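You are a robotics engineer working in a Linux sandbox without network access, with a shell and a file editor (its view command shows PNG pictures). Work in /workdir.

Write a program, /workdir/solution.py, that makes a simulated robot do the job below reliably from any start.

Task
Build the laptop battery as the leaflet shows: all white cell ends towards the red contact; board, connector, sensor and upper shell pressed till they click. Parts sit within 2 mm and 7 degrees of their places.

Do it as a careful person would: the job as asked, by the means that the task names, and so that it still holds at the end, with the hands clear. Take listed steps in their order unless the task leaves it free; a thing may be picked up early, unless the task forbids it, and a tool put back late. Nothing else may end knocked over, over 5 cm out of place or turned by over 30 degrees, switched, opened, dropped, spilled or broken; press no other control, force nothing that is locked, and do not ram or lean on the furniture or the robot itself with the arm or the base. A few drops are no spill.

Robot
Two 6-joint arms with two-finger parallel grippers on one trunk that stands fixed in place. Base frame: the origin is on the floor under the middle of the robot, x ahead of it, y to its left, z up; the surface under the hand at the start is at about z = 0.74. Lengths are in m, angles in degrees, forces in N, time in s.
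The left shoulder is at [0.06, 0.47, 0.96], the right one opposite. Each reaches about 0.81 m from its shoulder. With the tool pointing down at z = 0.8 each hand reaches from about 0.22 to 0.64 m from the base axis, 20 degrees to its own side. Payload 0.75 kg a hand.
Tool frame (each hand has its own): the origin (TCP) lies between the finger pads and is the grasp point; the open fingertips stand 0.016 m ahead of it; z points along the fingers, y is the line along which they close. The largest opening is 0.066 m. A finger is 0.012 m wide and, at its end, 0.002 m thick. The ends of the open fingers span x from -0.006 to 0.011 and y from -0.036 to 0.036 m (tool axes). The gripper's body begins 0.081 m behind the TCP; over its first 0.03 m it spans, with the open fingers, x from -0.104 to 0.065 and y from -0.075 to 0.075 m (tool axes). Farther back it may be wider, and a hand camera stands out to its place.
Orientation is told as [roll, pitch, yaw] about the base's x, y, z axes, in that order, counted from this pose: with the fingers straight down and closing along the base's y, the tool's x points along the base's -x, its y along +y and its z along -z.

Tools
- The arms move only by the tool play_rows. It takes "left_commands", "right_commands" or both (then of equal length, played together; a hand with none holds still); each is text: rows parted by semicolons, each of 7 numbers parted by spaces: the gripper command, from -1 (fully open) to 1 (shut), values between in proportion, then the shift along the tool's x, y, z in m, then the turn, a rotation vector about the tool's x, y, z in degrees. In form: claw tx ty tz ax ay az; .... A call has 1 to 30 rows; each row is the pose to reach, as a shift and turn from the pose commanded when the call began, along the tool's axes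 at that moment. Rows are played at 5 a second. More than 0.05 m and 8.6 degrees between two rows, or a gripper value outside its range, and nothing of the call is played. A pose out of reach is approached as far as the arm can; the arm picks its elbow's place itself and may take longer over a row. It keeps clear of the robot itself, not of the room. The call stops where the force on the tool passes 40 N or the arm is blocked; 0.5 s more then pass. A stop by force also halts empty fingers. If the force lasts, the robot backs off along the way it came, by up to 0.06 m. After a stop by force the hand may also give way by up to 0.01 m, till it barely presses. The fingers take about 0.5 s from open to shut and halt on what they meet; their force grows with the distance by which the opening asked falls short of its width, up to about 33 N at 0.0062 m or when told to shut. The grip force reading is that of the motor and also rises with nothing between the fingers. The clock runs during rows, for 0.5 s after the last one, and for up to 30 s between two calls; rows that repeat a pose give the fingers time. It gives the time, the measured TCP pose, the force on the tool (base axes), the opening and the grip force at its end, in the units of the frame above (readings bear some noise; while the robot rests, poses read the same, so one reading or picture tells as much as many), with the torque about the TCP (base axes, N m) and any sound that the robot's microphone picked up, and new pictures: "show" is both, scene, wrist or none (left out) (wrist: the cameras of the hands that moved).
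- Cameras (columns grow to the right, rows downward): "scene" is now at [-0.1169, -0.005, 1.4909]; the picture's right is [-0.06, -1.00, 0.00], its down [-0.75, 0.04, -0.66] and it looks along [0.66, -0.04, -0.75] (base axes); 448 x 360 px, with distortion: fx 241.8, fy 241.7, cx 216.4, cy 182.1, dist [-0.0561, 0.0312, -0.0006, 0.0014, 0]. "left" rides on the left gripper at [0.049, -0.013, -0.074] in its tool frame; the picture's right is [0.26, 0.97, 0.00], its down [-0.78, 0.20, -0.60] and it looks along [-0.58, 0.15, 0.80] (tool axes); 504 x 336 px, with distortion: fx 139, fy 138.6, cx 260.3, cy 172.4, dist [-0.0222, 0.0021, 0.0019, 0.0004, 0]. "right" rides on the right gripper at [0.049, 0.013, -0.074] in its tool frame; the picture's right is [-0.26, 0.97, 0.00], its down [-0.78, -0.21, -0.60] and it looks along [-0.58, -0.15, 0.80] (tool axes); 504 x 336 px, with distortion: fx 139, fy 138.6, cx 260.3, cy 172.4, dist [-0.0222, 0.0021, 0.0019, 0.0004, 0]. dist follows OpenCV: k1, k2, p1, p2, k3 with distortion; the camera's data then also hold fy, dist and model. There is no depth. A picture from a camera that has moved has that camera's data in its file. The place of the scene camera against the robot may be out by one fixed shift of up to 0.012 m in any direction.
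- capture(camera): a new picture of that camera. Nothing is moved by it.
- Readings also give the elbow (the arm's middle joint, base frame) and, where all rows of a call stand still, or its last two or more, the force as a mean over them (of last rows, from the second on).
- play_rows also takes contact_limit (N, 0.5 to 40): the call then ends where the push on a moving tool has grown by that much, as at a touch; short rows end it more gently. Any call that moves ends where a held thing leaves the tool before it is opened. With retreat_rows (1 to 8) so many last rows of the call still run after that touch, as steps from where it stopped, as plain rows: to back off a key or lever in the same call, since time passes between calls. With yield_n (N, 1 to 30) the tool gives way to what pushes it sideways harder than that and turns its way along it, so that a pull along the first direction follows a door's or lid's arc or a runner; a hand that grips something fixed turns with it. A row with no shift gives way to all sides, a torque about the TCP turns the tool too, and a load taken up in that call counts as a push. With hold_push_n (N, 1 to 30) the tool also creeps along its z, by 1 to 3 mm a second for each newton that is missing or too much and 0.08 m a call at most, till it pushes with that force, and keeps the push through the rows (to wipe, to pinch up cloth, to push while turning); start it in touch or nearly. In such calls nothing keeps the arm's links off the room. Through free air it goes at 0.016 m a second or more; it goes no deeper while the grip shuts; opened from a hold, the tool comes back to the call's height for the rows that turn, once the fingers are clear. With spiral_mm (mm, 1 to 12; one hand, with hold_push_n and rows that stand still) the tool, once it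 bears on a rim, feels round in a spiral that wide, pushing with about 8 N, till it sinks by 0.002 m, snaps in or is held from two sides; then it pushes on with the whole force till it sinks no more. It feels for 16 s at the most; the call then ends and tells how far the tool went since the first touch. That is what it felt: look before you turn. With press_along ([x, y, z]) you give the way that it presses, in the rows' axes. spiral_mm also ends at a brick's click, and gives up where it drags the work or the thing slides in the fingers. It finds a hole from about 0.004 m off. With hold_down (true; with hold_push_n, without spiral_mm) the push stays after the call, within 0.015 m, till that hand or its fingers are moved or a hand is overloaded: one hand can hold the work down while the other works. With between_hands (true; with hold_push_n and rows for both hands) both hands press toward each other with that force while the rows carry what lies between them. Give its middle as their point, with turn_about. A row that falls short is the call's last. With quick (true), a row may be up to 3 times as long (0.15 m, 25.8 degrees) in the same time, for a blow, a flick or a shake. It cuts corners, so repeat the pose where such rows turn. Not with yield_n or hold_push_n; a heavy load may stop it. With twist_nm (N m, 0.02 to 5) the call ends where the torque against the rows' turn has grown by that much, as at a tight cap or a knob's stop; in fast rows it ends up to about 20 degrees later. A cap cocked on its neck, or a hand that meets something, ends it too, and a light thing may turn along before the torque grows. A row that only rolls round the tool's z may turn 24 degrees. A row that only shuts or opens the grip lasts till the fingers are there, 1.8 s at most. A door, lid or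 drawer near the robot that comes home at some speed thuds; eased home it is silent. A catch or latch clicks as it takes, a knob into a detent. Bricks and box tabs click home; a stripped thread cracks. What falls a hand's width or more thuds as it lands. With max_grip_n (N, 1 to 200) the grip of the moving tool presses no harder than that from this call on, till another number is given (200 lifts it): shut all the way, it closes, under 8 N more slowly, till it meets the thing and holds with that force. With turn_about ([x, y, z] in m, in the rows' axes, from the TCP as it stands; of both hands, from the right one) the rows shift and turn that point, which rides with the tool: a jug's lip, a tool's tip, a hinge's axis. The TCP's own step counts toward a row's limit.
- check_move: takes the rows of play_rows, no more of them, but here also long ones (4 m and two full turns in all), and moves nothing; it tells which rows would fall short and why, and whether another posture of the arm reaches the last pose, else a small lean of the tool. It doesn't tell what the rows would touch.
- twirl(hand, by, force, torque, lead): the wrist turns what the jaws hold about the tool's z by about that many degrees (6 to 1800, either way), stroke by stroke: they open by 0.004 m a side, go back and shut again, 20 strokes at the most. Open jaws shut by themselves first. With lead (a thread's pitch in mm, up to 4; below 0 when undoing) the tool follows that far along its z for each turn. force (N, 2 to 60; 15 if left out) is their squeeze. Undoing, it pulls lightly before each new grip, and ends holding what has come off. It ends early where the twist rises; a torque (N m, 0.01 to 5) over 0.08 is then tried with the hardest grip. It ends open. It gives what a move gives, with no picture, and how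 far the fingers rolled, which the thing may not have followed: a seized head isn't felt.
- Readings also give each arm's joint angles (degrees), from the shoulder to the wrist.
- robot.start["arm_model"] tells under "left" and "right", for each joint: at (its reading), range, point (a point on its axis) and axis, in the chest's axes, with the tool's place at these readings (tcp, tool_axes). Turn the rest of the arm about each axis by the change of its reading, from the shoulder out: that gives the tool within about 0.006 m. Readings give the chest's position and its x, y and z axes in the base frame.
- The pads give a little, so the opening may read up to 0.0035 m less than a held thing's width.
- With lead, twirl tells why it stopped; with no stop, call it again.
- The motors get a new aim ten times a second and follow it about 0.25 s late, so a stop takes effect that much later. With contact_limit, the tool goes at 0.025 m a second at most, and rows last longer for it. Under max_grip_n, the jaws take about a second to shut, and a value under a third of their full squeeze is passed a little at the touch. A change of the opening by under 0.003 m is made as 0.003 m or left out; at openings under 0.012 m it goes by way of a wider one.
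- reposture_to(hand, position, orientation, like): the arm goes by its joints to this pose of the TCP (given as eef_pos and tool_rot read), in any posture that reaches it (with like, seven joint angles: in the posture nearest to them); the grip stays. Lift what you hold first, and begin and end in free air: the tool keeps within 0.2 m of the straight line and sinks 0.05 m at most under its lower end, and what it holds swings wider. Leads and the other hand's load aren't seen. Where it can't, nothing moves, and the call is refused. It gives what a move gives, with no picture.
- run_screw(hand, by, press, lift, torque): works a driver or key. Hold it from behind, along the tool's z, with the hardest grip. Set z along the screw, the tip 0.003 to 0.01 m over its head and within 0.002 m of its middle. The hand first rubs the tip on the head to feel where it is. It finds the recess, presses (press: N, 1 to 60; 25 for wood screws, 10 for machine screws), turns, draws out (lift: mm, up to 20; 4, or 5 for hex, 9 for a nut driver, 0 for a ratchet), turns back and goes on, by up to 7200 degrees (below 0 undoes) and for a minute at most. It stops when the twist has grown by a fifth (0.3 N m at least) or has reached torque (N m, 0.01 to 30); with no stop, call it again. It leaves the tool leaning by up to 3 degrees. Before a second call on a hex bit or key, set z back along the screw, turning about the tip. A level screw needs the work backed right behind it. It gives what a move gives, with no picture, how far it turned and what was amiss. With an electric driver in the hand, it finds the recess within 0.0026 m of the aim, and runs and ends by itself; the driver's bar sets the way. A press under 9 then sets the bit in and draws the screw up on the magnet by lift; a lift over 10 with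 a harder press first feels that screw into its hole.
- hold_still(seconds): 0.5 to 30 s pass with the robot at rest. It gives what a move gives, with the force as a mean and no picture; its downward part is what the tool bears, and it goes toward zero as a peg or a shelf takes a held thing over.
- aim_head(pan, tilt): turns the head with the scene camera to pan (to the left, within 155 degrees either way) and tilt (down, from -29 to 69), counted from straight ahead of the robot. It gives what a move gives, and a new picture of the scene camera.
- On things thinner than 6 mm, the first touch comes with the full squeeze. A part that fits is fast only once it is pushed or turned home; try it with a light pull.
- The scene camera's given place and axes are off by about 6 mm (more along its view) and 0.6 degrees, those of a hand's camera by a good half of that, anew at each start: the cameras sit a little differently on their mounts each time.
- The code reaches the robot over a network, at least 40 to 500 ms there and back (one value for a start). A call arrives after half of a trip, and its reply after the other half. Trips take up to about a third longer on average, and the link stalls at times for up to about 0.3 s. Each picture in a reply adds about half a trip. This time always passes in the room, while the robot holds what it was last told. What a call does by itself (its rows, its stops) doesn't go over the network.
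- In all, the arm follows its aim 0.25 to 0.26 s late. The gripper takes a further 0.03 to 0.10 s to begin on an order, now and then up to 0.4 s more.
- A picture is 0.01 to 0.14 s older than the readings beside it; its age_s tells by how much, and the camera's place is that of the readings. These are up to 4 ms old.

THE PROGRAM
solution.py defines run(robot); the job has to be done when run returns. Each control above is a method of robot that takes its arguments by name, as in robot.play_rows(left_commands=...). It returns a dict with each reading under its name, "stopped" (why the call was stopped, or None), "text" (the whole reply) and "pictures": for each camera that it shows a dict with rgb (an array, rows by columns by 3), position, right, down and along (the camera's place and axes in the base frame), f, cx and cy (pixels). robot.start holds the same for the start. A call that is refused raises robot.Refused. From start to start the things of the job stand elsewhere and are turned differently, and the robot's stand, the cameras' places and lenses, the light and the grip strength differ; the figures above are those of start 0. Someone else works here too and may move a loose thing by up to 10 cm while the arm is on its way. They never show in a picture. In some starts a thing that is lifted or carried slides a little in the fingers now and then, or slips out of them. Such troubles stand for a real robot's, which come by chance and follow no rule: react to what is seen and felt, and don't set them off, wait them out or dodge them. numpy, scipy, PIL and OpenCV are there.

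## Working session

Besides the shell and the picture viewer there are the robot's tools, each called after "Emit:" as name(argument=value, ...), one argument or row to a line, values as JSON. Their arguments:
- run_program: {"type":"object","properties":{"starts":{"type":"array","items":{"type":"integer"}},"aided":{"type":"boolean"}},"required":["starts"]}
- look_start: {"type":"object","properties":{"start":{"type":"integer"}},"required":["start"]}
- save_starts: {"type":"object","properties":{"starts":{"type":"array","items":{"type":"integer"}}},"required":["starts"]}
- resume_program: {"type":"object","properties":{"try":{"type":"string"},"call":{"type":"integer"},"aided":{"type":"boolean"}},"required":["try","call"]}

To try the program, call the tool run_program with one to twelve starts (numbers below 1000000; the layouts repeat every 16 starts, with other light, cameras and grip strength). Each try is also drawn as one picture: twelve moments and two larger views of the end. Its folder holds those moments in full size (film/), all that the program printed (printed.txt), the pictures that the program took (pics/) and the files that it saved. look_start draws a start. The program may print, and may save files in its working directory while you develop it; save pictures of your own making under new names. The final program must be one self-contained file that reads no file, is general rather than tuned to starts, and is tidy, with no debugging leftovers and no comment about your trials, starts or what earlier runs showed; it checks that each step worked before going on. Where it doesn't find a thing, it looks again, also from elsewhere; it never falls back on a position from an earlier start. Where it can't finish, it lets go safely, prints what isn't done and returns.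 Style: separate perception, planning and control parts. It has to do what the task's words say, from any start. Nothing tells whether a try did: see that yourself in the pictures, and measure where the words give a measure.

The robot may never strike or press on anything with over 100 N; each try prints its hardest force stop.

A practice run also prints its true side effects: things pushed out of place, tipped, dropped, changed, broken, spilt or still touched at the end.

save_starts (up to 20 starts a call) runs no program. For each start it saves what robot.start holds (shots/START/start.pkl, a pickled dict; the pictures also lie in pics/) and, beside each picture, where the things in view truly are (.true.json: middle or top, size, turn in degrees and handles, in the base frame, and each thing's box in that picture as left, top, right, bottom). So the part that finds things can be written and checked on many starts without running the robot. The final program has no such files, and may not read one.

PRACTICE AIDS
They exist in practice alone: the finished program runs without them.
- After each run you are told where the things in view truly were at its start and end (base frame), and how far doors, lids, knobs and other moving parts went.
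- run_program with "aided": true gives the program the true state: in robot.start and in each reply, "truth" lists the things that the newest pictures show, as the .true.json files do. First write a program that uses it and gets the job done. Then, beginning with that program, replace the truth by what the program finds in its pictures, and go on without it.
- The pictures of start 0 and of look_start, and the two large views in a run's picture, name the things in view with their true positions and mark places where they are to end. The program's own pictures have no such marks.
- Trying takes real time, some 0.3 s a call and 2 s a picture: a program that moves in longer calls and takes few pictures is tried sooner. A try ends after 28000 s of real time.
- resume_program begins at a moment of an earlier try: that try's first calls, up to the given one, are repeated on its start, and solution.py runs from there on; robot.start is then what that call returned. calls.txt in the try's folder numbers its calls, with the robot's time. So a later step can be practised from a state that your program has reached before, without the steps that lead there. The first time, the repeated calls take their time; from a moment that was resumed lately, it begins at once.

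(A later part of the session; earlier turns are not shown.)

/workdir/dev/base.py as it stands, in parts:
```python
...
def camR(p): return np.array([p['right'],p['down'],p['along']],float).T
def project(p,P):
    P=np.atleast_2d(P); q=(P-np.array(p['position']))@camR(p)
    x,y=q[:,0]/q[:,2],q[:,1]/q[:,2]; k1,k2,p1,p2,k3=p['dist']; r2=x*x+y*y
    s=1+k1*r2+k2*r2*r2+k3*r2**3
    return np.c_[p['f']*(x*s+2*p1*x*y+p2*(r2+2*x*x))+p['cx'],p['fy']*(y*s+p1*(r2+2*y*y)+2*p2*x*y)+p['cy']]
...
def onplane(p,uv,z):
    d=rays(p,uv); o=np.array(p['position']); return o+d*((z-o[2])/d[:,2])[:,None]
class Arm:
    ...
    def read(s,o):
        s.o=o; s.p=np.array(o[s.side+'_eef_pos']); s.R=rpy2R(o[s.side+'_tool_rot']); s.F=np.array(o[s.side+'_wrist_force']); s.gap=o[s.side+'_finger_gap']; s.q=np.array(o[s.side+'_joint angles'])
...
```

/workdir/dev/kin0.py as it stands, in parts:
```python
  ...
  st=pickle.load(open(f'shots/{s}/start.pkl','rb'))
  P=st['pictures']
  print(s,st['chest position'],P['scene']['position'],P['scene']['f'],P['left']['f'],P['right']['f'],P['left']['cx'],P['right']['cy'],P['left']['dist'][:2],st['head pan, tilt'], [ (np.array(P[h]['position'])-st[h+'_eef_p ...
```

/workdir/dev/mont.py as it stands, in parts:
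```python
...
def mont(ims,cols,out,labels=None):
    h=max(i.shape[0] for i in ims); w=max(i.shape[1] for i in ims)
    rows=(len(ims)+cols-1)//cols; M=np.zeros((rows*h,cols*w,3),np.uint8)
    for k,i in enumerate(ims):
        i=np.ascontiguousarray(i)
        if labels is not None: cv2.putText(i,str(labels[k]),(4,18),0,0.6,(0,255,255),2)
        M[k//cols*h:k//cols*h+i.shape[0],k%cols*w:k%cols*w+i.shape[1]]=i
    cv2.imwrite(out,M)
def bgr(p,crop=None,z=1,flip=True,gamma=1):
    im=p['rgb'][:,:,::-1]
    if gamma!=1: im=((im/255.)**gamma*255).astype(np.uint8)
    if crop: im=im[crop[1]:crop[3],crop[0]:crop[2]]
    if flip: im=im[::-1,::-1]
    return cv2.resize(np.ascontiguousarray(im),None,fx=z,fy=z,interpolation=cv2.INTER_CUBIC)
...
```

View /workdir/v/a.png

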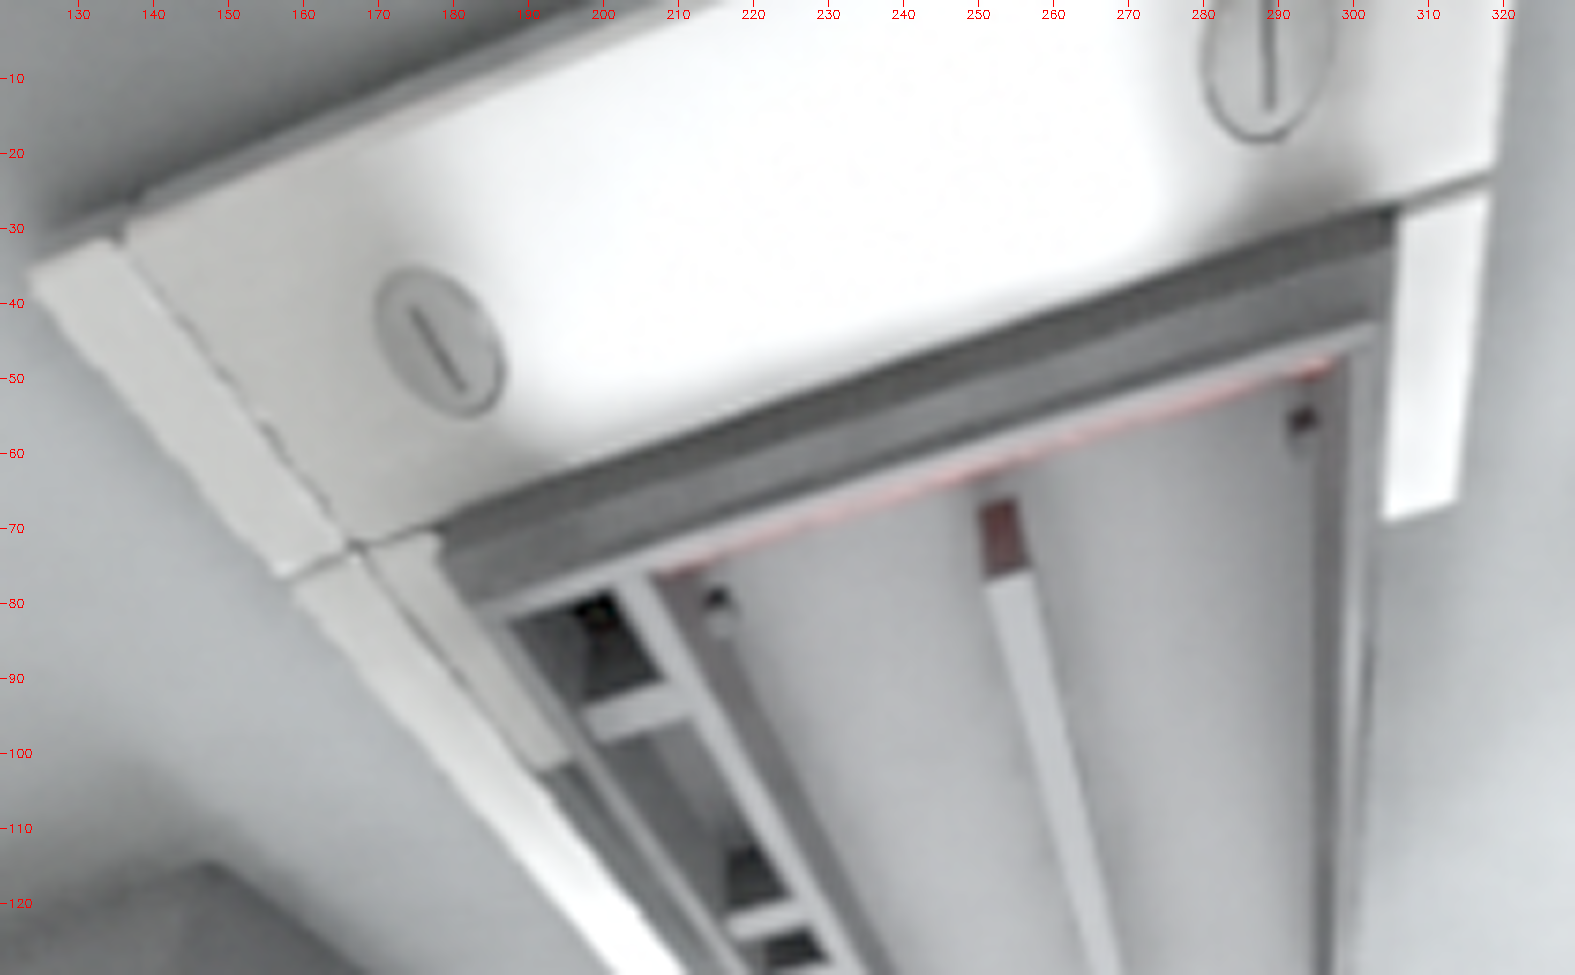

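View /workdir/v/b.png

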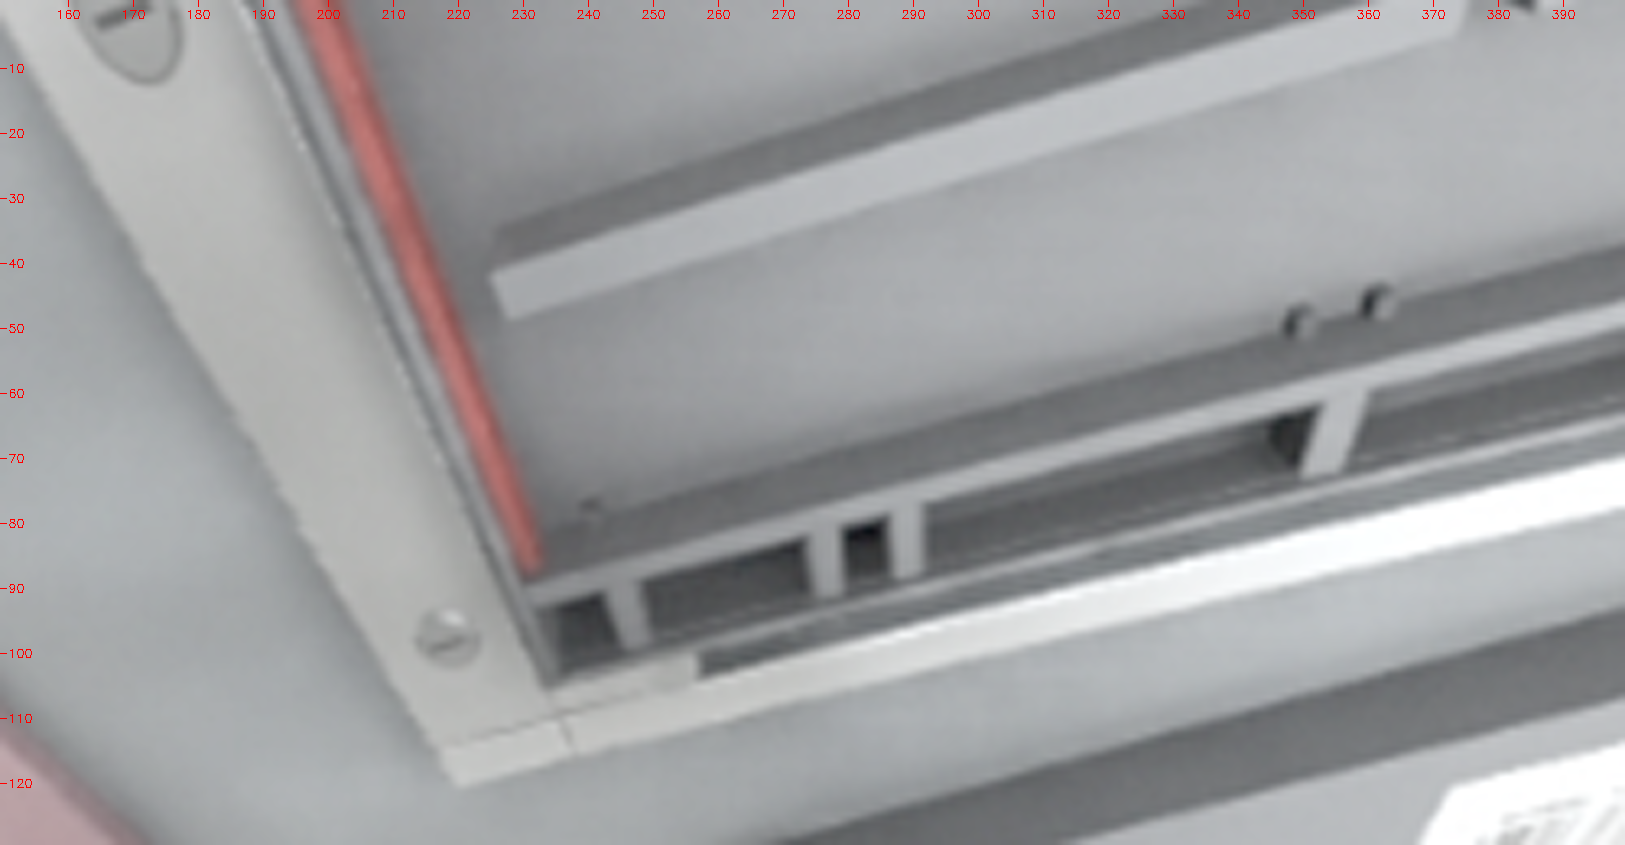

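View /workdir/v/c.png

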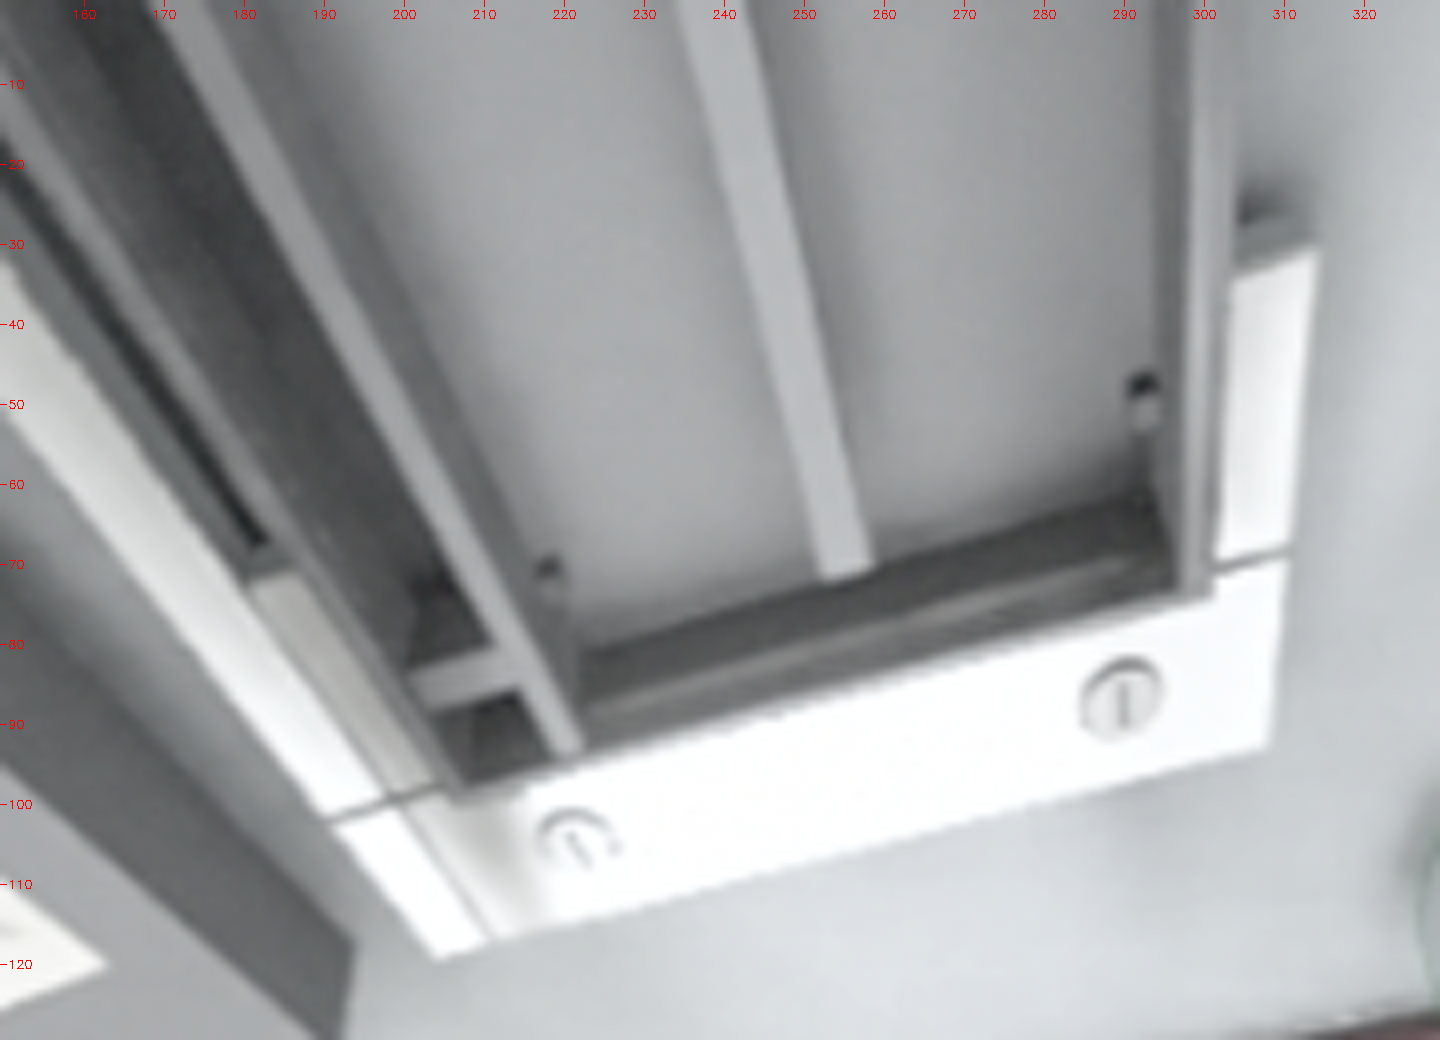

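```bash
cd /workdir; cat > dev/ba0.py <<'E'
import sys; sys.path.insert(0,'dev')
from base import *
from scipy.optimize import least_squares
D=pickle.load(open('runs/006_start2/D.pkl','rb'))
D4=pickle.load(open('runs/004_start2/D.pkl','rb'))
P=lambda k:D[k][1]['pictures']['right'] if k<100 else D4[k-100][1]['pictures']['right']
obs=[]
def add(k,x0,y0,z,**pts):
    for n,(X,Y) in pts.items(): obs.append((k,n,X/z-.5+x0,Y/z-.5+y0))
def addf(k,x1,y1,z,ox,oy,**pts):
    for n,(X,Y) in pts.items(): obs.append((k,n,x1-(X-ox)/z-.5,y1-(Y-oy)/z-.5))
add(8,120,0,7.5,sRB=(440,343),sRF=(1267,55),nRB=(28,275),tRFo=(1457,500),tRFi=(1385,520),lipRF=(1378,322),lipRB=(472,612),rRb=(985,583),rRf=(1030,570),rRf0=(1017,497),Afr=(665,682),Afl=(693,715),Abr=(580,712),Abl=(598,742),Bfr=(787,902),Bfl=(805,925),Bbr=(722,918),Bbl=(737,940),nubRB=(720,622),nubRF=(1300,447),jRB=(355,547))
add(0,150,0,6.5,sRB=(447,638),sRF=(133,25),nRB=(457,787),rRf=(492,272),rRb=(508,320),rRf0=(499,228),Afr=(605,592),Afl=(638,582),Abr=(622,650),Abl=(650,645),Bfr=(806,537),Bfl=(840,528),Bbr=(813,598),Bbl=(843,595),Cfr=(888,513),Cfl=(922,503),Dfr=(1323,402),Dfl=(1368,390),r1b=(1455,35),nubRB=(593,520),jRB=(563,720),nub1=(1307,325),nub2=(1387,302))
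add(5,150,0,8,sLB=(577,848),sLF=(1122,697),nLB=(440,958),nLF=(1268,745),tLFo=(1318,248),rLb=(820,578),rLf=(873,566),Ffr=(488,647),Ffl=(515,680),nubLB=(553,592),nubLF=(1145,413),jLB=(392,800))
addf(0,460,180,2,0,0,Efl=(85,247),Efr=(103,243))
addf(2,460,180,2,800,0,nRB=(1481,72),sRB=(1517,101),rRb=(1577,163),r1b=(1378,237),r2b=(1360,241),Dfr=(1330,161),Efr=(1222,190),Ffr=(830,288),nub1=(1330,182),nub2=(1315,186),nub3=(1107,243),nub4=(1085,249),r3b=(1088,328),r4b=(1068,334))
addf(4,460,180,2,0,360,nLB=(355,514),sLB=(382,552),rLb=(470,628),rLf=(474,642),r4b=(697,548),r3b=(710,544),nub4=(626,507),nub3=(639,504),Efl=(702,464),Ffr=(441,541),Dfl=(773,441))
addf(9,460,180,2,800,720,nRB=(1107,861),nRF=(1312,812),sRB=(1162,866),sRF=(1289,834),tRFo=(1366,887),rRb=(1254,884),rRf=(1265,881),Afl=(1180,919),Afr=(1178,910),Bfr=(1194,1003),Bfl=(1196,1017),Cfr=(1200,1053),jRB=(1124,897))
addf(110,380,220,3.2,0,0,nRB=(604,538),nRF=(243,661),sRB=(512,520),sRF=(300,589),tRFo=(233,463),rRb=(373,458),rRf=(361,461),r1b=(326,196),r2b=(321,183),r3b=(294,40),Afl=(465,417),Bfr=(440,337),Cfl=(430,302),Dfr=(396,186),Efr=(370,100),jRB=(553,460),lipRF=(268,537))
addf(111,380,220,3.2,800,0,nLB=(1192,3),nLF=(1018,19),sLB=(1157,20),sLF=(1048,30),tLFo=(1019,77),r1b=(1188,490),r2b=(1181,461),r3b=(1128,196),r4b=(1126,183),Dfr=(1284,457),Dfl=(1279,440),Efr=(1237,299),Efl=(1234,289),rLb=(1098,42),nub3=(1190,197),nub4=(1186,183))
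V=sorted({o[0] for o in obs}); N=sorted({o[1] for o in obs})
def cam(k,d):
    p=dict(P(k)); R=Rot.from_rotvec(d[3:],degrees=True).as_matrix()@camR(p); p['position']=p['position']+d[:3]/1000
    p['right'],p['down'],p['along']=R.T; return p
O=np.array([.448,-.09,.74])
X0=np.array([ (onplane(P([o for o in obs if o[1]==n][0][0]),[[o for o in obs if o[1]==n][0][2:]],0.748)[0]-O)*1000 for n in N])
def res(x):
    C=x[:6*len(V)].reshape(-1,6); X=x[6*len(V):].reshape(-1,3); r=[]
    for i,k in enumerate(V):
        ob=[o for o in obs if o[0]==k]
        r+=list((project(cam(k,C[i]),O+X[[N.index(o[1]) for o in ob]]/1000)-[o[2:] for o in ob]).ravel())
    g=lambda n:X[N.index(n)]
    r+=list(C.ravel()*0.02)+list((X[:,2]-8)*0.01)
    r+=list(3*np.array([g('sRB')[0]-g('sLB')[0],g('sRB')[1]+g('sLB')[1],g('sRB')[0]+g('sRF')[0],g('sRB')[2]-g('sLB')[2],g('sRB')[2]-g('sRF')[2],g('sLB')[2]-g('sLF')[2],g('lipRF')[2]-11.5]))
    r.append(3*((g('r4b')[1]+g('r3b')[1]-g('r2b')[1]-g('r1b')[1])/2-70)*0.1)
    return np.array(r)
s=least_squares(res,np.r_[np.zeros(6*len(V)),X0.ravel()],loss='soft_l1',f_scale=0.5)
C=s.x[:6*len(V)].reshape(-1,6); X=s.x[6*len(V):].reshape(-1,3)
print(np.median(abs(s.fun[:2*len(obs)])))
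for k,c in zip(V,C): print(k,c.round(1))
for n,x in zip(N,X): print(n,x.round(1),sum(o[1]==n for o in obs))
pickle.dump(dict(zip(V,C)),open('dev/ba0.pkl','wb'))
E
python3 dev/ba0.py
```

```text
0.15621233971472748
0 [-5.2 -7.9  0.4  2.4 -1.1  3.9]
2 [-8.4 -5.6  3.6  0.9 -1.6  2.5]
4 [-6.3  5.4 12.2 -1.5  1.4  1.2]
5 [-2.8 -3.4  4.5  1.1 -1.   0.9]
8 [-0.6 -5.5 -2.4  0.9 -2.8  2.9]
9 [-5.1 -1.2  0.7  1.1 -0.4  3.1]
110 [ 6.4 -5.3 -0.5  1.1  1.3  2.9]
111 [-1.6 -8.4  1.8  2.1 -1.8  1.8]
Abl [  23.3 -102.9   11.8] 2
Abr [  22.8 -105.5   12.4] 2
Afl [  17.  -102.9   11.6] 4
Afr [  17.3 -105.4   11.4] 3
Bbl [ 22.6 -84.2  12.4] 2
Bbr [ 22.4 -87.   12.4] 2
Bfl [ 16.4 -84.5  12.7] 3
Bfr [ 16.6 -86.8  12.2] 4
Cfl [ 16.7 -76.8  11.4] 2
Cfr [ 16.5 -79.9  12.3] 2
Dfl [ 15.8 -38.9  13. ] 3
Dfr [ 15.9 -42.4  12.5] 4
Efl [18.2 -5.5 11.9] 3
Efr [18.5 -8.1  9.1] 4
Ffl [ 17.7 106.7   8. ] 1
Ffr [ 17.3 102.6  10.6] 3
jLB [ 31.6 112.8   8. ] 1
jRB [  32.1 -114.6    6.9] 4
lipRB [  27.5 -110.3    8. ] 1
lipRF [ -25.5 -114.6   11.5] 2
nLB [ 38.  130.    6.5] 3
nLF [-37.1 126.3  11. ] 2
nRB [  37.9 -128.7    6. ] 5
nRF [ -32.5 -131.     6. ] 2
nub1 [ 13.1 -41.7   5.9] 2
nub2 [ 12.2 -36.    7.4] 2
nub3 [13.2 27.6  6.4] 3
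nub4 [13.1 33.6  6.7] 3
nubLB [ 12.3 101.8   8. ] 1
nubLF [-27.7 101.8   8. ] 1
nubRB [  13.8 -105.2    6.5] 2
nubRF [ -22.6 -107.8    8. ] 1
r1b [ -5.2 -42.3  12.4] 4
r2b [ -4.8 -37.8  12.1] 3
r3b [-6.2 27.4 14.1] 4
r4b [-6.1 31.9 13.7] 3
rLb [ -6.  103.4  12.3] 3
rLf [ -9.  103.5  12.6] 2
rRb [  -3.5 -106.8   11.8] 5
rRf [  -6.2 -106.9   11.9] 4
rRf0 [  -6.1 -106.3    3.5] 2
sLB [ 20.7 122.2   7. ] 3
sLF [-26.2 121.9   7. ] 2
sRB [  20.7 -122.2    7. ] 5
sRF [ -20.7 -123.6    7. ] 4
tLFo [-38.9  97.9   3.9] 2
tRFi [ -28.  -102.5    8. ] 1
tRFo [ -32.9 -101.6    6.4] 3
```

```bash
mkdir -p /workdir/src && cd /workdir/src && cat > a_geom.py <<'E'
import itertools

import cv2
import numpy as np
from scipy import sparse
from scipy.spatial import ConvexHull
from scipy.spatial.transform import Rotation

# ======================================================================================
# Geometry. Lengths are in mm, angles in degrees, poses are 4 x 4 matrices.
# ======================================================================================

X, Y, Z = np.eye(3)
TABLE_Z = 740.0


def unit(v):
    return np.asarray(v, float) / np.linalg.norm(v)


def pose(R=np.eye(3), t=(0, 0, 0)):
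    T = np.eye(4)
    T[:3, :3], T[:3, 3] = R, t
    return T


def shift(*t):
    return pose(t=t[0] if len(t) == 1 else t)


def turn(axis, angle=1.0):
    return pose(cv2.Rodrigues(np.radians(np.asarray(axis, float) * angle))[0])


def inv(T):
    return pose(T[:3, :3].T, -T[:3, :3].T @ T[:3, 3])


def apply(T, points):
    return np.asarray(points, float) @ T[:3, :3].T + T[:3, 3]


def from_vector(v):
    """The pose for a shift and a rotation vector."""
    return shift(v[:3]) @ turn(v[3:])


def to_vector(T):
    return np.r_[T[:3, 3], Rotation.from_matrix(T[:3, :3]).as_rotvec(degrees=True)]


def about(frame, v):
    """The motion v, told in the given frame, as a motion of the frame's parent."""
    return frame @ from_vector(v) @ inv(frame)


def distance(A, B):
    """How far two poses lie apart, in mm and degrees."""
    v = to_vector(inv(A) @ B)
    return np.linalg.norm(v[:3]), np.linalg.norm(v[3:])


def heading(v):
    return np.degrees(np.arctan2(v[1], v[0]))


def wrap(angle):
    return (angle + 180.0) % 360.0 - 180.0


class Shape:
    """Coloured convex solids and the edges that they show in a picture."""

    CORNERS = np.array(list(itertools.product((0, 1), repeat=3)))
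    BOX_EDGES = np.array([(a, a | b) for a in range(8) for b in (1, 2, 4) if not a & b])

    def __init__(self):
        self.planes, self.colours, self.corners = [], [], []
        self.edges = np.zeros((0, 2, 3))

    def box(self, x, y, z, colour, edges=True):
        span = np.sort(np.array([x, y, z], float))
        corners = span[np.arange(3), self.CORNERS]
        self.planes.append(np.c_[np.r_[np.eye(3), -np.eye(3)], np.r_[-span[:, 1], span[:, 0]]])
        self.colours.append(colour)
        self.corners.append(corners)
        return self.lines(corners[self.BOX_EDGES]) if edges else self

    def hull(self, points, colour):
        self.planes.append(np.unique(ConvexHull(points).equations.round(4), axis=0))
        self.colours.append(colour)
        self.corners.append(np.array(points, float))
        return self

    def lines(self, edges):
        self.edges = np.concatenate([self.edges, np.asarray(edges, float)])
        return self

    def outline(self, eye):
        """The edges for an eye at that place."""
        return self.edges

    def cast(self, eye, rays, shrink=0.0):
        """Where each ray first enters a solid (in ray lengths), its colour and its normal."""
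        first = np.full(len(rays), np.inf)
        colour, normal = np.zeros((2, len(rays), 3))
        for planes, tone in zip(self.planes, self.colours):
            slope = rays @ planes[:, :3].T
            slope[slope == 0] = 1e-9
            t = -(planes[:, :3] @ eye + planes[:, 3] + shrink) / slope
            entry = np.where(slope < 0, t, -np.inf)
            near = entry.max(1)
            hit = (near < np.where(slope > 0, t, np.inf).min(1)) & (near > 0) & (near < first)
            first[hit], colour[hit] = near[hit], tone
            normal[hit] = planes[entry[hit].argmax(1), :3]
        return first, colour, normal
E
cat > c_fit.py <<'E'
# ======================================================================================
# Perception: pictures, and the fitting of shapes to their edges
# ======================================================================================

class View:
    """One picture with its lens and the believed pose of its camera."""

    def __init__(self, picture, blur=1.0):
        self.lens = np.array([[picture["f"], 0, picture["cx"]],
                              [0, picture["fy"], picture["cy"]], [0, 0, 1]])
        self.dist = np.array(picture["dist"], float)
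        axes = np.array([picture["right"], picture["down"], picture["along"]], float).T
        self.told = pose(Rotation.from_matrix(axes).as_matrix(),
                         1000 * np.array(picture["position"]))
        self.pose = self.told.copy()
        self.rgb = np.asarray(picture["rgb"], np.float32)
        self.height, self.width = self.rgb.shape[:2]
        self.blur = blur
        self._slopes = {}

    def pixels(self, points):
        """Pixels of points that are given in the camera's frame."""
        depth = np.maximum(points[..., 2], 1.0)
        x, y = points[..., 0] / depth, points[..., 1] / depth
        k1, k2, p1, p2, k3 = self.dist
        r2 = np.minimum(x * x + y * y, 9.0)
        gain = 1 + r2 * (k1 + r2 * (k2 + r2 * k3))
        u = x * gain + 2 * p1 * x * y + p2 * (r2 + 2 * x * x)
        v = y * gain + p1 * (r2 + 2 * y * y) + 2 * p2 * x * y
        return np.stack([u, v], -1) * self.lens.diagonal()[:2] + self.lens[:2, 2]

    def project(self, points):
        return self.pixels(apply(inv(self.pose), points))

    def rays(self, pixels):
        """Directions, in the base frame, in which pixels look."""
        flat = cv2.undistortPointsIter(np.array(pixels, float).reshape(-1, 1, 2), self.lens,
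                                       self.dist, None, None, (3, 20, 1e-6)).reshape(-1, 2)
        return np.c_[flat, np.ones(len(flat))] @ self.pose[:3, :3].T

    def on_level(self, pixels, z):
        rays, eye = self.rays(pixels), self.pose[:3, 3]
        return eye + rays * ((z - eye[2]) / rays[:, 2:])

    def inside(self, pixels, margin=3):
        return ((pixels > margin) & (pixels < np.array([self.width, self.height]) - 1 - margin)).all(-1)

    def slopes(self, smooth):
        """The picture's gradient (rows, columns, direction, colour), a pixel weight that
        evens out strong and faint edges, and the local brightness."""
        if smooth not in self._slopes:
            soft = cv2.GaussianBlur(self.rgb, (0, 0), smooth)
            slope = np.stack(np.gradient(soft, axis=(1, 0)), 2)
            step = np.sqrt((slope ** 2).sum((2, 3))) * 2.5 * self.width_of_edge(smooth)
            step = cv2.GaussianBlur(cv2.dilate(step, np.ones((5, 5))), (0, 0), 1.5)
            level = cv2.GaussianBlur(self.rgb.mean(2), (0, 0), 3)
            self._slopes[smooth] = slope, 1 / (step + 25), level
        return self._slopes[smooth]

    def width_of_edge(self, smooth):
        return np.sqrt(self.blur ** 2 + smooth ** 2 + 1 / 3)


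def cast(bodies, eye, rays, shrink=0.0):
    """Depth and shaded colour of what rays meet among (shape, pose) pairs."""
    first = np.full(len(rays), np.inf)
    colour = np.tile(TABLE_TONE, (len(rays), 1))
    for shape, T in bodies:
        t, tone, normal = shape.cast(apply(inv(T), eye), rays @ T[:3, :3], shrink)
        hit = t < first
        first[hit] = t[hit]
        colour[hit] = tone[hit] * (0.62 + 0.38 * np.maximum(normal[hit] @ T[2, :3], 0))[:, None]
    return first, colour


class Outline:
    """Points along the visible edges of some bodies, grouped into short pieces, each with
    the contrast that the bodies' colours let one expect."""

    STEP, PIECE = 1.0, 9

    def __init__(self, view, bodies, others=(), reach=260.0):
        self.view = view
        self.eyes = [apply(inv(T), view.pose[:3, 3]) for _, T in bodies]
        edges = self.edges(bodies)
        probe = view.pixels(edges[:, :1] + np.linspace(0, 1, 9)[:, None] * np.diff(edges, axis=1))
        pace = np.linalg.norm(np.diff(probe, axis=1), axis=2).clip(1e-3, 150)
        run = np.c_[np.zeros(len(pace)), pace.cumsum(1)]
        count = np.ceil(run[:, -1] / self.STEP).astype(int)
        self.edge = np.repeat(np.arange(len(edges)), count)
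        self.along = np.concatenate([np.interp((np.arange(n) + 0.5) / n * r[-1], r, np.linspace(0, 1, 9))
                                     for n, r in zip(count, run)])
        self.part = 1.0 / count[self.edge]
        self.length = run[self.edge, -1] * self.part
        self.piece = self.edge * 1000 + np.concatenate([np.arange(n) * max(1, round(n / self.PIECE)) // n
                                                        for n in count])
        points = self.points(edges)
        self.keep((points[:, 2] > 12) & view.inside(view.pixels(points), 4)
                  & (np.linalg.norm(points, axis=1) < reach))
        eye, scene = view.pose[:3, 3], list(bodies) + list(others)
        rays = apply(view.pose, self.points(edges)) - eye
        self.keep(cast(scene, eye, rays, 0.03)[0] > 1)
        if not len(self.edge):
            self.expected = np.zeros((0, 3))
            return
        pixels, normals = self.locate(edges)
        first, count = np.unique(self.piece, return_index=True, return_counts=True)[1:]
        middle = first + count // 2
        ahead, behind = (cast(scene, eye, view.rays(pixels[middle] + side * normals[middle]))[1]
                         for side in (0.04, -0.04))
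        self.expected = 2 * (ahead - behind) / (ahead + behind).mean(1, keepdims=True)

    def keep(self, chosen):
        self.edge, self.along = self.edge[chosen], self.along[chosen]
        self.part, self.length = self.part[chosen], self.length[chosen]
        self.piece = np.unique(self.piece[chosen], return_inverse=True)[1]

    def edges(self, bodies):
        camera = inv(self.view.pose)
        return np.concatenate([apply(camera @ T, shape.outline(eye))
                               for (shape, T), eye in zip(bodies, self.eyes)])

    def points(self, edges, ahead=0.0):
        t = (self.along + ahead * self.part)[:, None]
        return edges[self.edge, 0] * (1 - t) + edges[self.edge, 1] * t

    def locate(self, edges):
        pixels = self.view.pixels(self.points(edges))
        run = self.view.pixels(self.points(edges, 0.1)) - pixels
        normals = run[:, ::-1] * [1, -1]
        return pixels, normals / (np.linalg.norm(normals, axis=1, keepdims=True) + 1e-12)

    def agreement(self, bodies, smooth=1.0):
        """From -1 to 1: how well the picture shows the expected contrasts at these poses."""
        if not len(self.edge):
            return 0.0
        slope, weight, _ = self.view.slopes(smooth)
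        pixels, normals = self.locate(self.edges(bodies))
        at = pixels.astype(np.float32)[None]
        seen = sum(cv2.remap(slope[:, :, k], at, None, cv2.INTER_LINEAR)[0] * normals[:, k:k + 1] for k in (0, 1))
        seen *= cv2.remap(weight, at, None, cv2.INTER_LINEAR)[0][:, None] * 2.5 * self.view.width_of_edge(smooth)
        size = np.linalg.norm(self.expected, axis=1, keepdims=True)
        wanted = (self.expected / (size + 0.3))[self.piece]
        return float((seen * wanted).sum() / (np.linalg.norm(wanted, axis=1).sum() + 1e-6))

    def equations(self, place, x, smooth):
        """Normal equations for a step of the parameters x of place(x). The picture's gradient
        is explained by blurred edges whose contrasts are solved for along with the step."""
        view, size = self.view, len(x)
        if len(self.edge) < 10:
            return np.zeros((size, size)), np.zeros(size), 0.0
        slope, weight, level = view.slopes(smooth)
        pixels, normals = self.locate(self.edges(place(x)))
        moves = np.stack([((view.pixels(self.points(self.edges(place(x + 0.01 * e)))) - pixels) * normals).sum(1)
                          for e in np.eye(size)], 1) * 100
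        width = view.width_of_edge(smooth)
        radius = int(np.ceil(2.4 * width))
        grid = np.array([g for g in itertools.product(range(-radius, radius + 1), repeat=2)
                         if np.hypot(*g) <= radius + 0.5])
        near = np.rint(pixels).astype(int)[:, None] + grid
        offset = near - pixels[:, None]
        bell = np.exp(-(offset ** 2).sum(2) / (2 * width ** 2)) / (2 * np.pi * width ** 2)
        bell *= self.length[:, None] * view.inside(near, 0)
        flank = bell * (offset * normals[:, None]).sum(2) / width ** 2
        cells, row = np.unique(near[..., 1].clip(0, view.height - 1) * view.width
                               + near[..., 0].clip(0, view.width - 1), return_inverse=True)
        row = (2 * row.reshape(bell.shape)[..., None] + [0, 1]).ravel()
        starts = np.arange(len(pixels) + 1) * 2 * len(grid)

        def spread(values):
            return sparse.csc_matrix(((values[..., None] * normals[:, None]).ravel(), row, starts),
                                     (2 * len(cells), len(pixels)))

        member = sparse.csr_matrix((np.ones(len(pixels)), self.piece, np.arange(len(pixels) + 1)))
        drawn, moved = (spread(bell) @ member).tocsr(), spread(flank)
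        seen = slope.reshape(-1, 2, 3)[cells].reshape(-1, 3)
        even = np.repeat(weight.ravel()[cells], 2) * 3.3
        centre = near[:, len(grid) // 2]
        bright = member.T @ level[centre[:, 1].clip(0, view.height - 1),
                                  centre[:, 0].clip(0, view.width - 1)] / np.bincount(self.piece)
        likely = self.expected * bright[:, None]
        firm = 1 / (0.6 * np.linalg.norm(likely, axis=1) + 0.15 * bright + 3) ** 2
        trust = even
        for _ in range(2):
            weighted = sparse.diags(trust) @ drawn
            solver = splu((weighted.T @ weighted + sparse.diags(firm)).tocsc())
            contrast = solver.solve(weighted.T @ (seen * trust[:, None]) + firm[:, None] * likely)
            left = seen - drawn @ contrast
            used, misfit = trust, (left ** 2).sum(1) * even ** 2
            trust = even / np.sqrt(1 + np.repeat(misfit[::2] + misfit[1::2], 2) * width ** 2 / 0.2)
        H, g = np.zeros((size, size)), np.zeros(size)
        for k in range(3):
            J = (moved @ (contrast[self.piece, k:k + 1] * moves)) * used[:, None]
            cross = weighted.T @ J
            H += J.T @ J - cross.T @ solver.solve(cross)
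            g += J.T @ (left[:, k] * used)
        explained = 1 - misfit.sum() / (((seen ** 2).sum(1) * even ** 2).sum() + 1e-9)
        return H, g, explained
E
sed -i 's/^from scipy.spatial import ConvexHull/from scipy.sparse.linalg import splu\nfrom scipy.spatial import ConvexHull/' a_geom.py
cat > ../dev/lib.py <<'E'
import glob,pickle,sys,time,os,json
sys.path.insert(0,'/workdir/dev')
for _f in sorted(glob.glob('/workdir/src/[a-z]_*.py')): exec(compile(open(_f).read(),_f,'exec'))
from mont import mont,bgr,zoom
np.set_printoptions(suppress=True,linewidth=200,precision=2)
if 'TABLE_TONE' not in globals(): TABLE_TONE=np.array([125.,132,138])
def overlay(view,bodies,others=(),crop=None,z=4,gamma=0.6,reach=400,col=(0,255,0)):
    o=Outline(view,bodies,others,reach)
    px=o.locate(o.edges(bodies))[0] if len(o.edge) else np.zeros((0,2))
    if crop is None:
        lo=np.maximum(px.min(0)-8,0).astype(int); hi=np.minimum(px.max(0)+8,[view.width,view.height]).astype(int); crop=(*lo,*hi)
    im=bgr({'rgb':view.rgb.clip(0,255).astype(np.uint8)},crop,z,False,gamma)
    for u,v in (px-crop[:2]+.5)*z:
        if 0<=u<im.shape[1] and 0<=v<im.shape[0]: im[int(v),int(u)]=col
    return im
E
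cat > ../dev/shellfit.py <<'E'
from lib import *
G=(75,77,80);FL=(66,68,70);NE=(200,200,200)
P0=dict(zf=2.,ledge=7.5,lipx=26.5,lipy=110.5,inx=25.,iny=109.,w0=16.,w1=18.,zw=11.5,r0=-6.,r1=-3.,zr=10.5,pitch=69.6,gap=2.4,nub=1.6,nubd=1.8,zn=6.,strip=107.2,zs=10.,
  A0=-102.,A1=-99.,B0=-83.,B1=-80.,C0=-76.,C1=-73.,D0=-38.5,D1=-35.5,E0=-4.,E1=-1.,F0=101.,F1=104.,zc=11.5,
  nz=5.,nx=33.,nxi=28.4,ny=127.,nyi=112.4,tab=97.,nb=38.,ox=0.,oy=0.,sx=22.,sy=120.,sr=3.,bx=28.,by=112.,top=11.5)
def build(p):
    s=Shape(); g=type('P',(),p)
    s.box((-g.bx,g.bx),(-g.by,g.by),(0,g.zf),FL,False)
    for k in(-1,1):
        s.box((k*g.inx,k*g.bx),(-g.by,g.by),(0,g.ledge),G,False); s.box((-g.bx,g.bx),(k*g.iny,k*g.by),(0,g.ledge),G,False)
        s.box((k*g.inx,k*g.lipx),(-g.lipy,g.lipy),(0,g.top),G,False); s.box((-g.lipx,g.lipx),(k*g.iny,k*g.lipy),(0,g.top),G,False)
    for x,y,z in((g.bx,g.by,(0,g.ledge)),(g.lipx,g.lipy,(g.ledge,g.top)),(g.inx,g.iny,(g.zf,g.top))):
        e=Shape().box((-x,x),(-y,y),z,G).edges
        if z[0]==g.ledge: e=e[~((e[:,0,2]==g.ledge)&(e[:,1,2]==g.ledge))] if 0 else e
        s.lines(e)
    s.box((g.w0,g.w1),(-g.iny,g.iny),(g.zf,g.zw),G)
    for a in 'ABCDEF': s.box((g.w1,g.inx),(p[a+'0'],p[a+'1']),(g.zf,g.zc),G)
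    for k in(-1,0,1):
        s.box((g.r0,g.r1),(k*g.pitch-g.pitch/2+g.gap,k*g.pitch+g.pitch/2-g.gap),(g.zf,g.zr),G)
        for e in(-1,1):
            y=k*g.pitch+e*(g.pitch/2-g.gap)
            s.box((-g.inx,-g.inx+g.nubd),(y,y-e*g.nub),(g.zf,g.zn),G); s.box((g.w0-g.nubd,g.w0),(y,y-e*g.nub),(g.zf,g.zn),G)
    s.box((-g.inx,g.w0),(-g.iny,-g.strip),(g.zf,g.zs),(190,50,45)); s.box((-g.inx,g.w0),(g.iny,g.strip),(g.zf,g.zs),(35,35,35))
    for k in(-1,1):
        s.box((-g.nx+g.ox,g.nx+g.ox),(k*g.nyi+g.oy,k*g.ny+g.oy),(0,g.nz),NE)
        for e in(-1,1): s.box((e*g.nxi+g.ox,e*g.nx+g.ox),(k*g.tab+g.oy,k*g.nyi+g.oy),(0,g.nz),NE)
        s.box((g.nx+g.ox,g.nb+g.ox),(k*g.nyi+g.oy,k*g.ny+g.oy),(0,g.nz),NE)
    s.box((g.nx+g.ox,g.nb+g.ox),(-g.nyi+g.oy,g.nyi+g.oy),(0,g.nz),NE)
    return s
if __name__=='__main__':
    from scipy.optimize import least_squares
    src=open('dev/ba0.py').read()
    D=pickle.load(open('runs/006_start2/D.pkl','rb')); D4=pickle.load(open('runs/004_start2/D.pkl','rb'))
    P=lambda k:D[k][1]['pictures']['right'] if k<100 else D4[k-100][1]['pictures']['right']
    obs=[]; exec(src[src.index('def add('):src.index('V=sorted')])
    def pts(p):
        g=type('P',(),p); d={}
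        for n,k in(('R',-1),('L',1)):
            d['s'+n+'B']=(g.sx,k*g.sy,g.nz); d['s'+n+'F']=(-g.sx,k*g.sy,g.nz); d['n'+n+'B']=(g.nb,k*g.ny,g.nz); d['n'+n+'F']=(-g.nx,k*g.ny,g.nz); d['j'+n+'B']=(g.nx,k*g.nyi,g.nz)
            d['t'+n+'Fo']=(-g.nx,k*g.tab,g.nz); d['r'+n+'b']=(g.r1,k*(1.5*g.pitch-g.gap),g.zr); d['r'+n+'f']=(g.r0,k*(1.5*g.pitch-g.gap),g.zr)
            d['nub'+n+'B']=(g.w0-g.nubd/2,k*(1.5*g.pitch-g.gap-g.nub/2),g.zn);d['nub'+n+'F']=(-g.inx+g.nubd/2,k*(1.5*g.pitch-g.gap-g.nub/2),g.zn)
        d['tRFi']=(-g.nxi,-g.tab,g.nz); d['lipRF']=(-g.lipx,-g.lipy,g.top); d['lipRB']=(g.lipx,-g.lipy,g.top); d['rRf0']=(g.r0,-(1.5*g.pitch-g.gap),g.zf)
        for i,(a,b) in enumerate(((-1,-1),(-1,1),(1,-1),(1,1))):
            d['r%db'%(i+1)]=(g.r1,a*g.pitch/2+b*g.gap,g.zr); d['nub%d'%(i+1)]=(g.w0-g.nubd/2,a*g.pitch/2+b*(g.gap+g.nub/2),g.zn)
        for a in 'ABCDEF':
            for n,x in(('f',g.w1),('b',g.inx)):
                d[a+n+'r']=(x,p[a+'0'],g.zc); d[a+n+'l']=(x,p[a+'1'],g.zc)
        return d
    V=sorted({o[0] for o in obs}); VW={k:View(P(k)) for k in V}; S=shift(448,-90,740); N=list(P0); p0=np.array(list(P0.values()))
    def res(x):
        d=pts(dict(zip(N,p0+x[:len(N)]))); r=[]
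        for k,c in zip(V,x[len(N):].reshape(-1,6)):
            v=VW[k]; v.pose=shift(c[:3])@v.told@turn(v.told[:3,:3].T@c[3:]); ob=[o for o in obs if o[0]==k]
            r+=list((v.project(apply(S,[d[o[1]] for o in ob]))-[o[2:] for o in ob]).ravel())
        return np.r_[r,x[:len(N)]*np.array([5 if n in('top','nyi','nxi') else 0.15 for n in N]),x[len(N):]*0.02]
    s=least_squares(res,np.zeros(len(N)+6*len(V)),loss='soft_l1',f_scale=0.5); res(s.x)
    p=dict(zip(N,p0+s.x[:len(N)])); print({k:round(float(v),1) for k,v in p.items()}); print(s.x[len(N):].reshape(-1,6)); print(np.median(abs(s.fun[:2*len(obs)])))
    pickle.dump((p,{k:VW[k].pose for k in V}),open('dev/shell1.pkl','wb'))
    mont([overlay(VW[k],[(build(p),S)],crop=(120,0,400,135),z=3) for k in (0,2,5,8,9,110)],2,'v/a.png')
E
cd /workdir; time python3 dev/shellfit.py
```

```text
{'zf': 2.1, 'ledge': 7.5, 'lipx': 26.1, 'lipy': 110.3, 'inx': 24.8, 'iny': 109.0, 'w0': 15.8, 'w1': 18.4, 'zw': 11.5, 'r0': -6.0, 'r1': -3.4, 'zr': 10.7, 'pitch': 70.0, 'gap': 2.1, 'nub': 1.4, 'nubd': 1.9, 'zn': 4.5, 'strip': 107.2, 'zs': 10.0, 'A0': -102.2, 'A1': -99.7, 'B0': -82.9, 'B1': -80.5, 'C0': -75.6, 'C1': -72.7, 'D0': -37.3, 'D1': -33.6, 'E0': -3.3, 'E1': -0.6, 'F0': 101.7, 'F1': 104.0, 'zc': 9.7, 'nz': 5.1, 'nx': 33.6, 'nxi': 28.5, 'ny': 127.2, 'nyi': 112.4, 'tab': 96.6, 'nb': 39.0, 'ox': -0.0, 'oy': 0.0, 'sx': 21.8, 'sy': 119.7, 'sr': 3.0, 'bx': 28.0, 'by': 112.0, 'top': 11.5}
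[[-6.55 -1.8   0.74  1.3  -1.79  2.48]
 [-5.26  2.7   1.58 -0.8  -0.87  1.43]
 [-6.58  3.64 -0.35 -1.72 -2.39  0.73]
 [-1.79  1.53  0.4  -1.27 -2.19  0.2 ]
 [-0.07  0.17  0.8  -1.88 -1.42  1.11]
 [-2.74  4.79  1.99  0.5  -0.34  1.35]
 [ 3.82  1.7   2.07 -0.6  -0.04  1.45]
 [-1.29  1.71  1.84 -0.45 -2.4   1.22]]
0.2736544158660621
real	0m2.265s
user	0m3.087s
sys	0m0.195s
```

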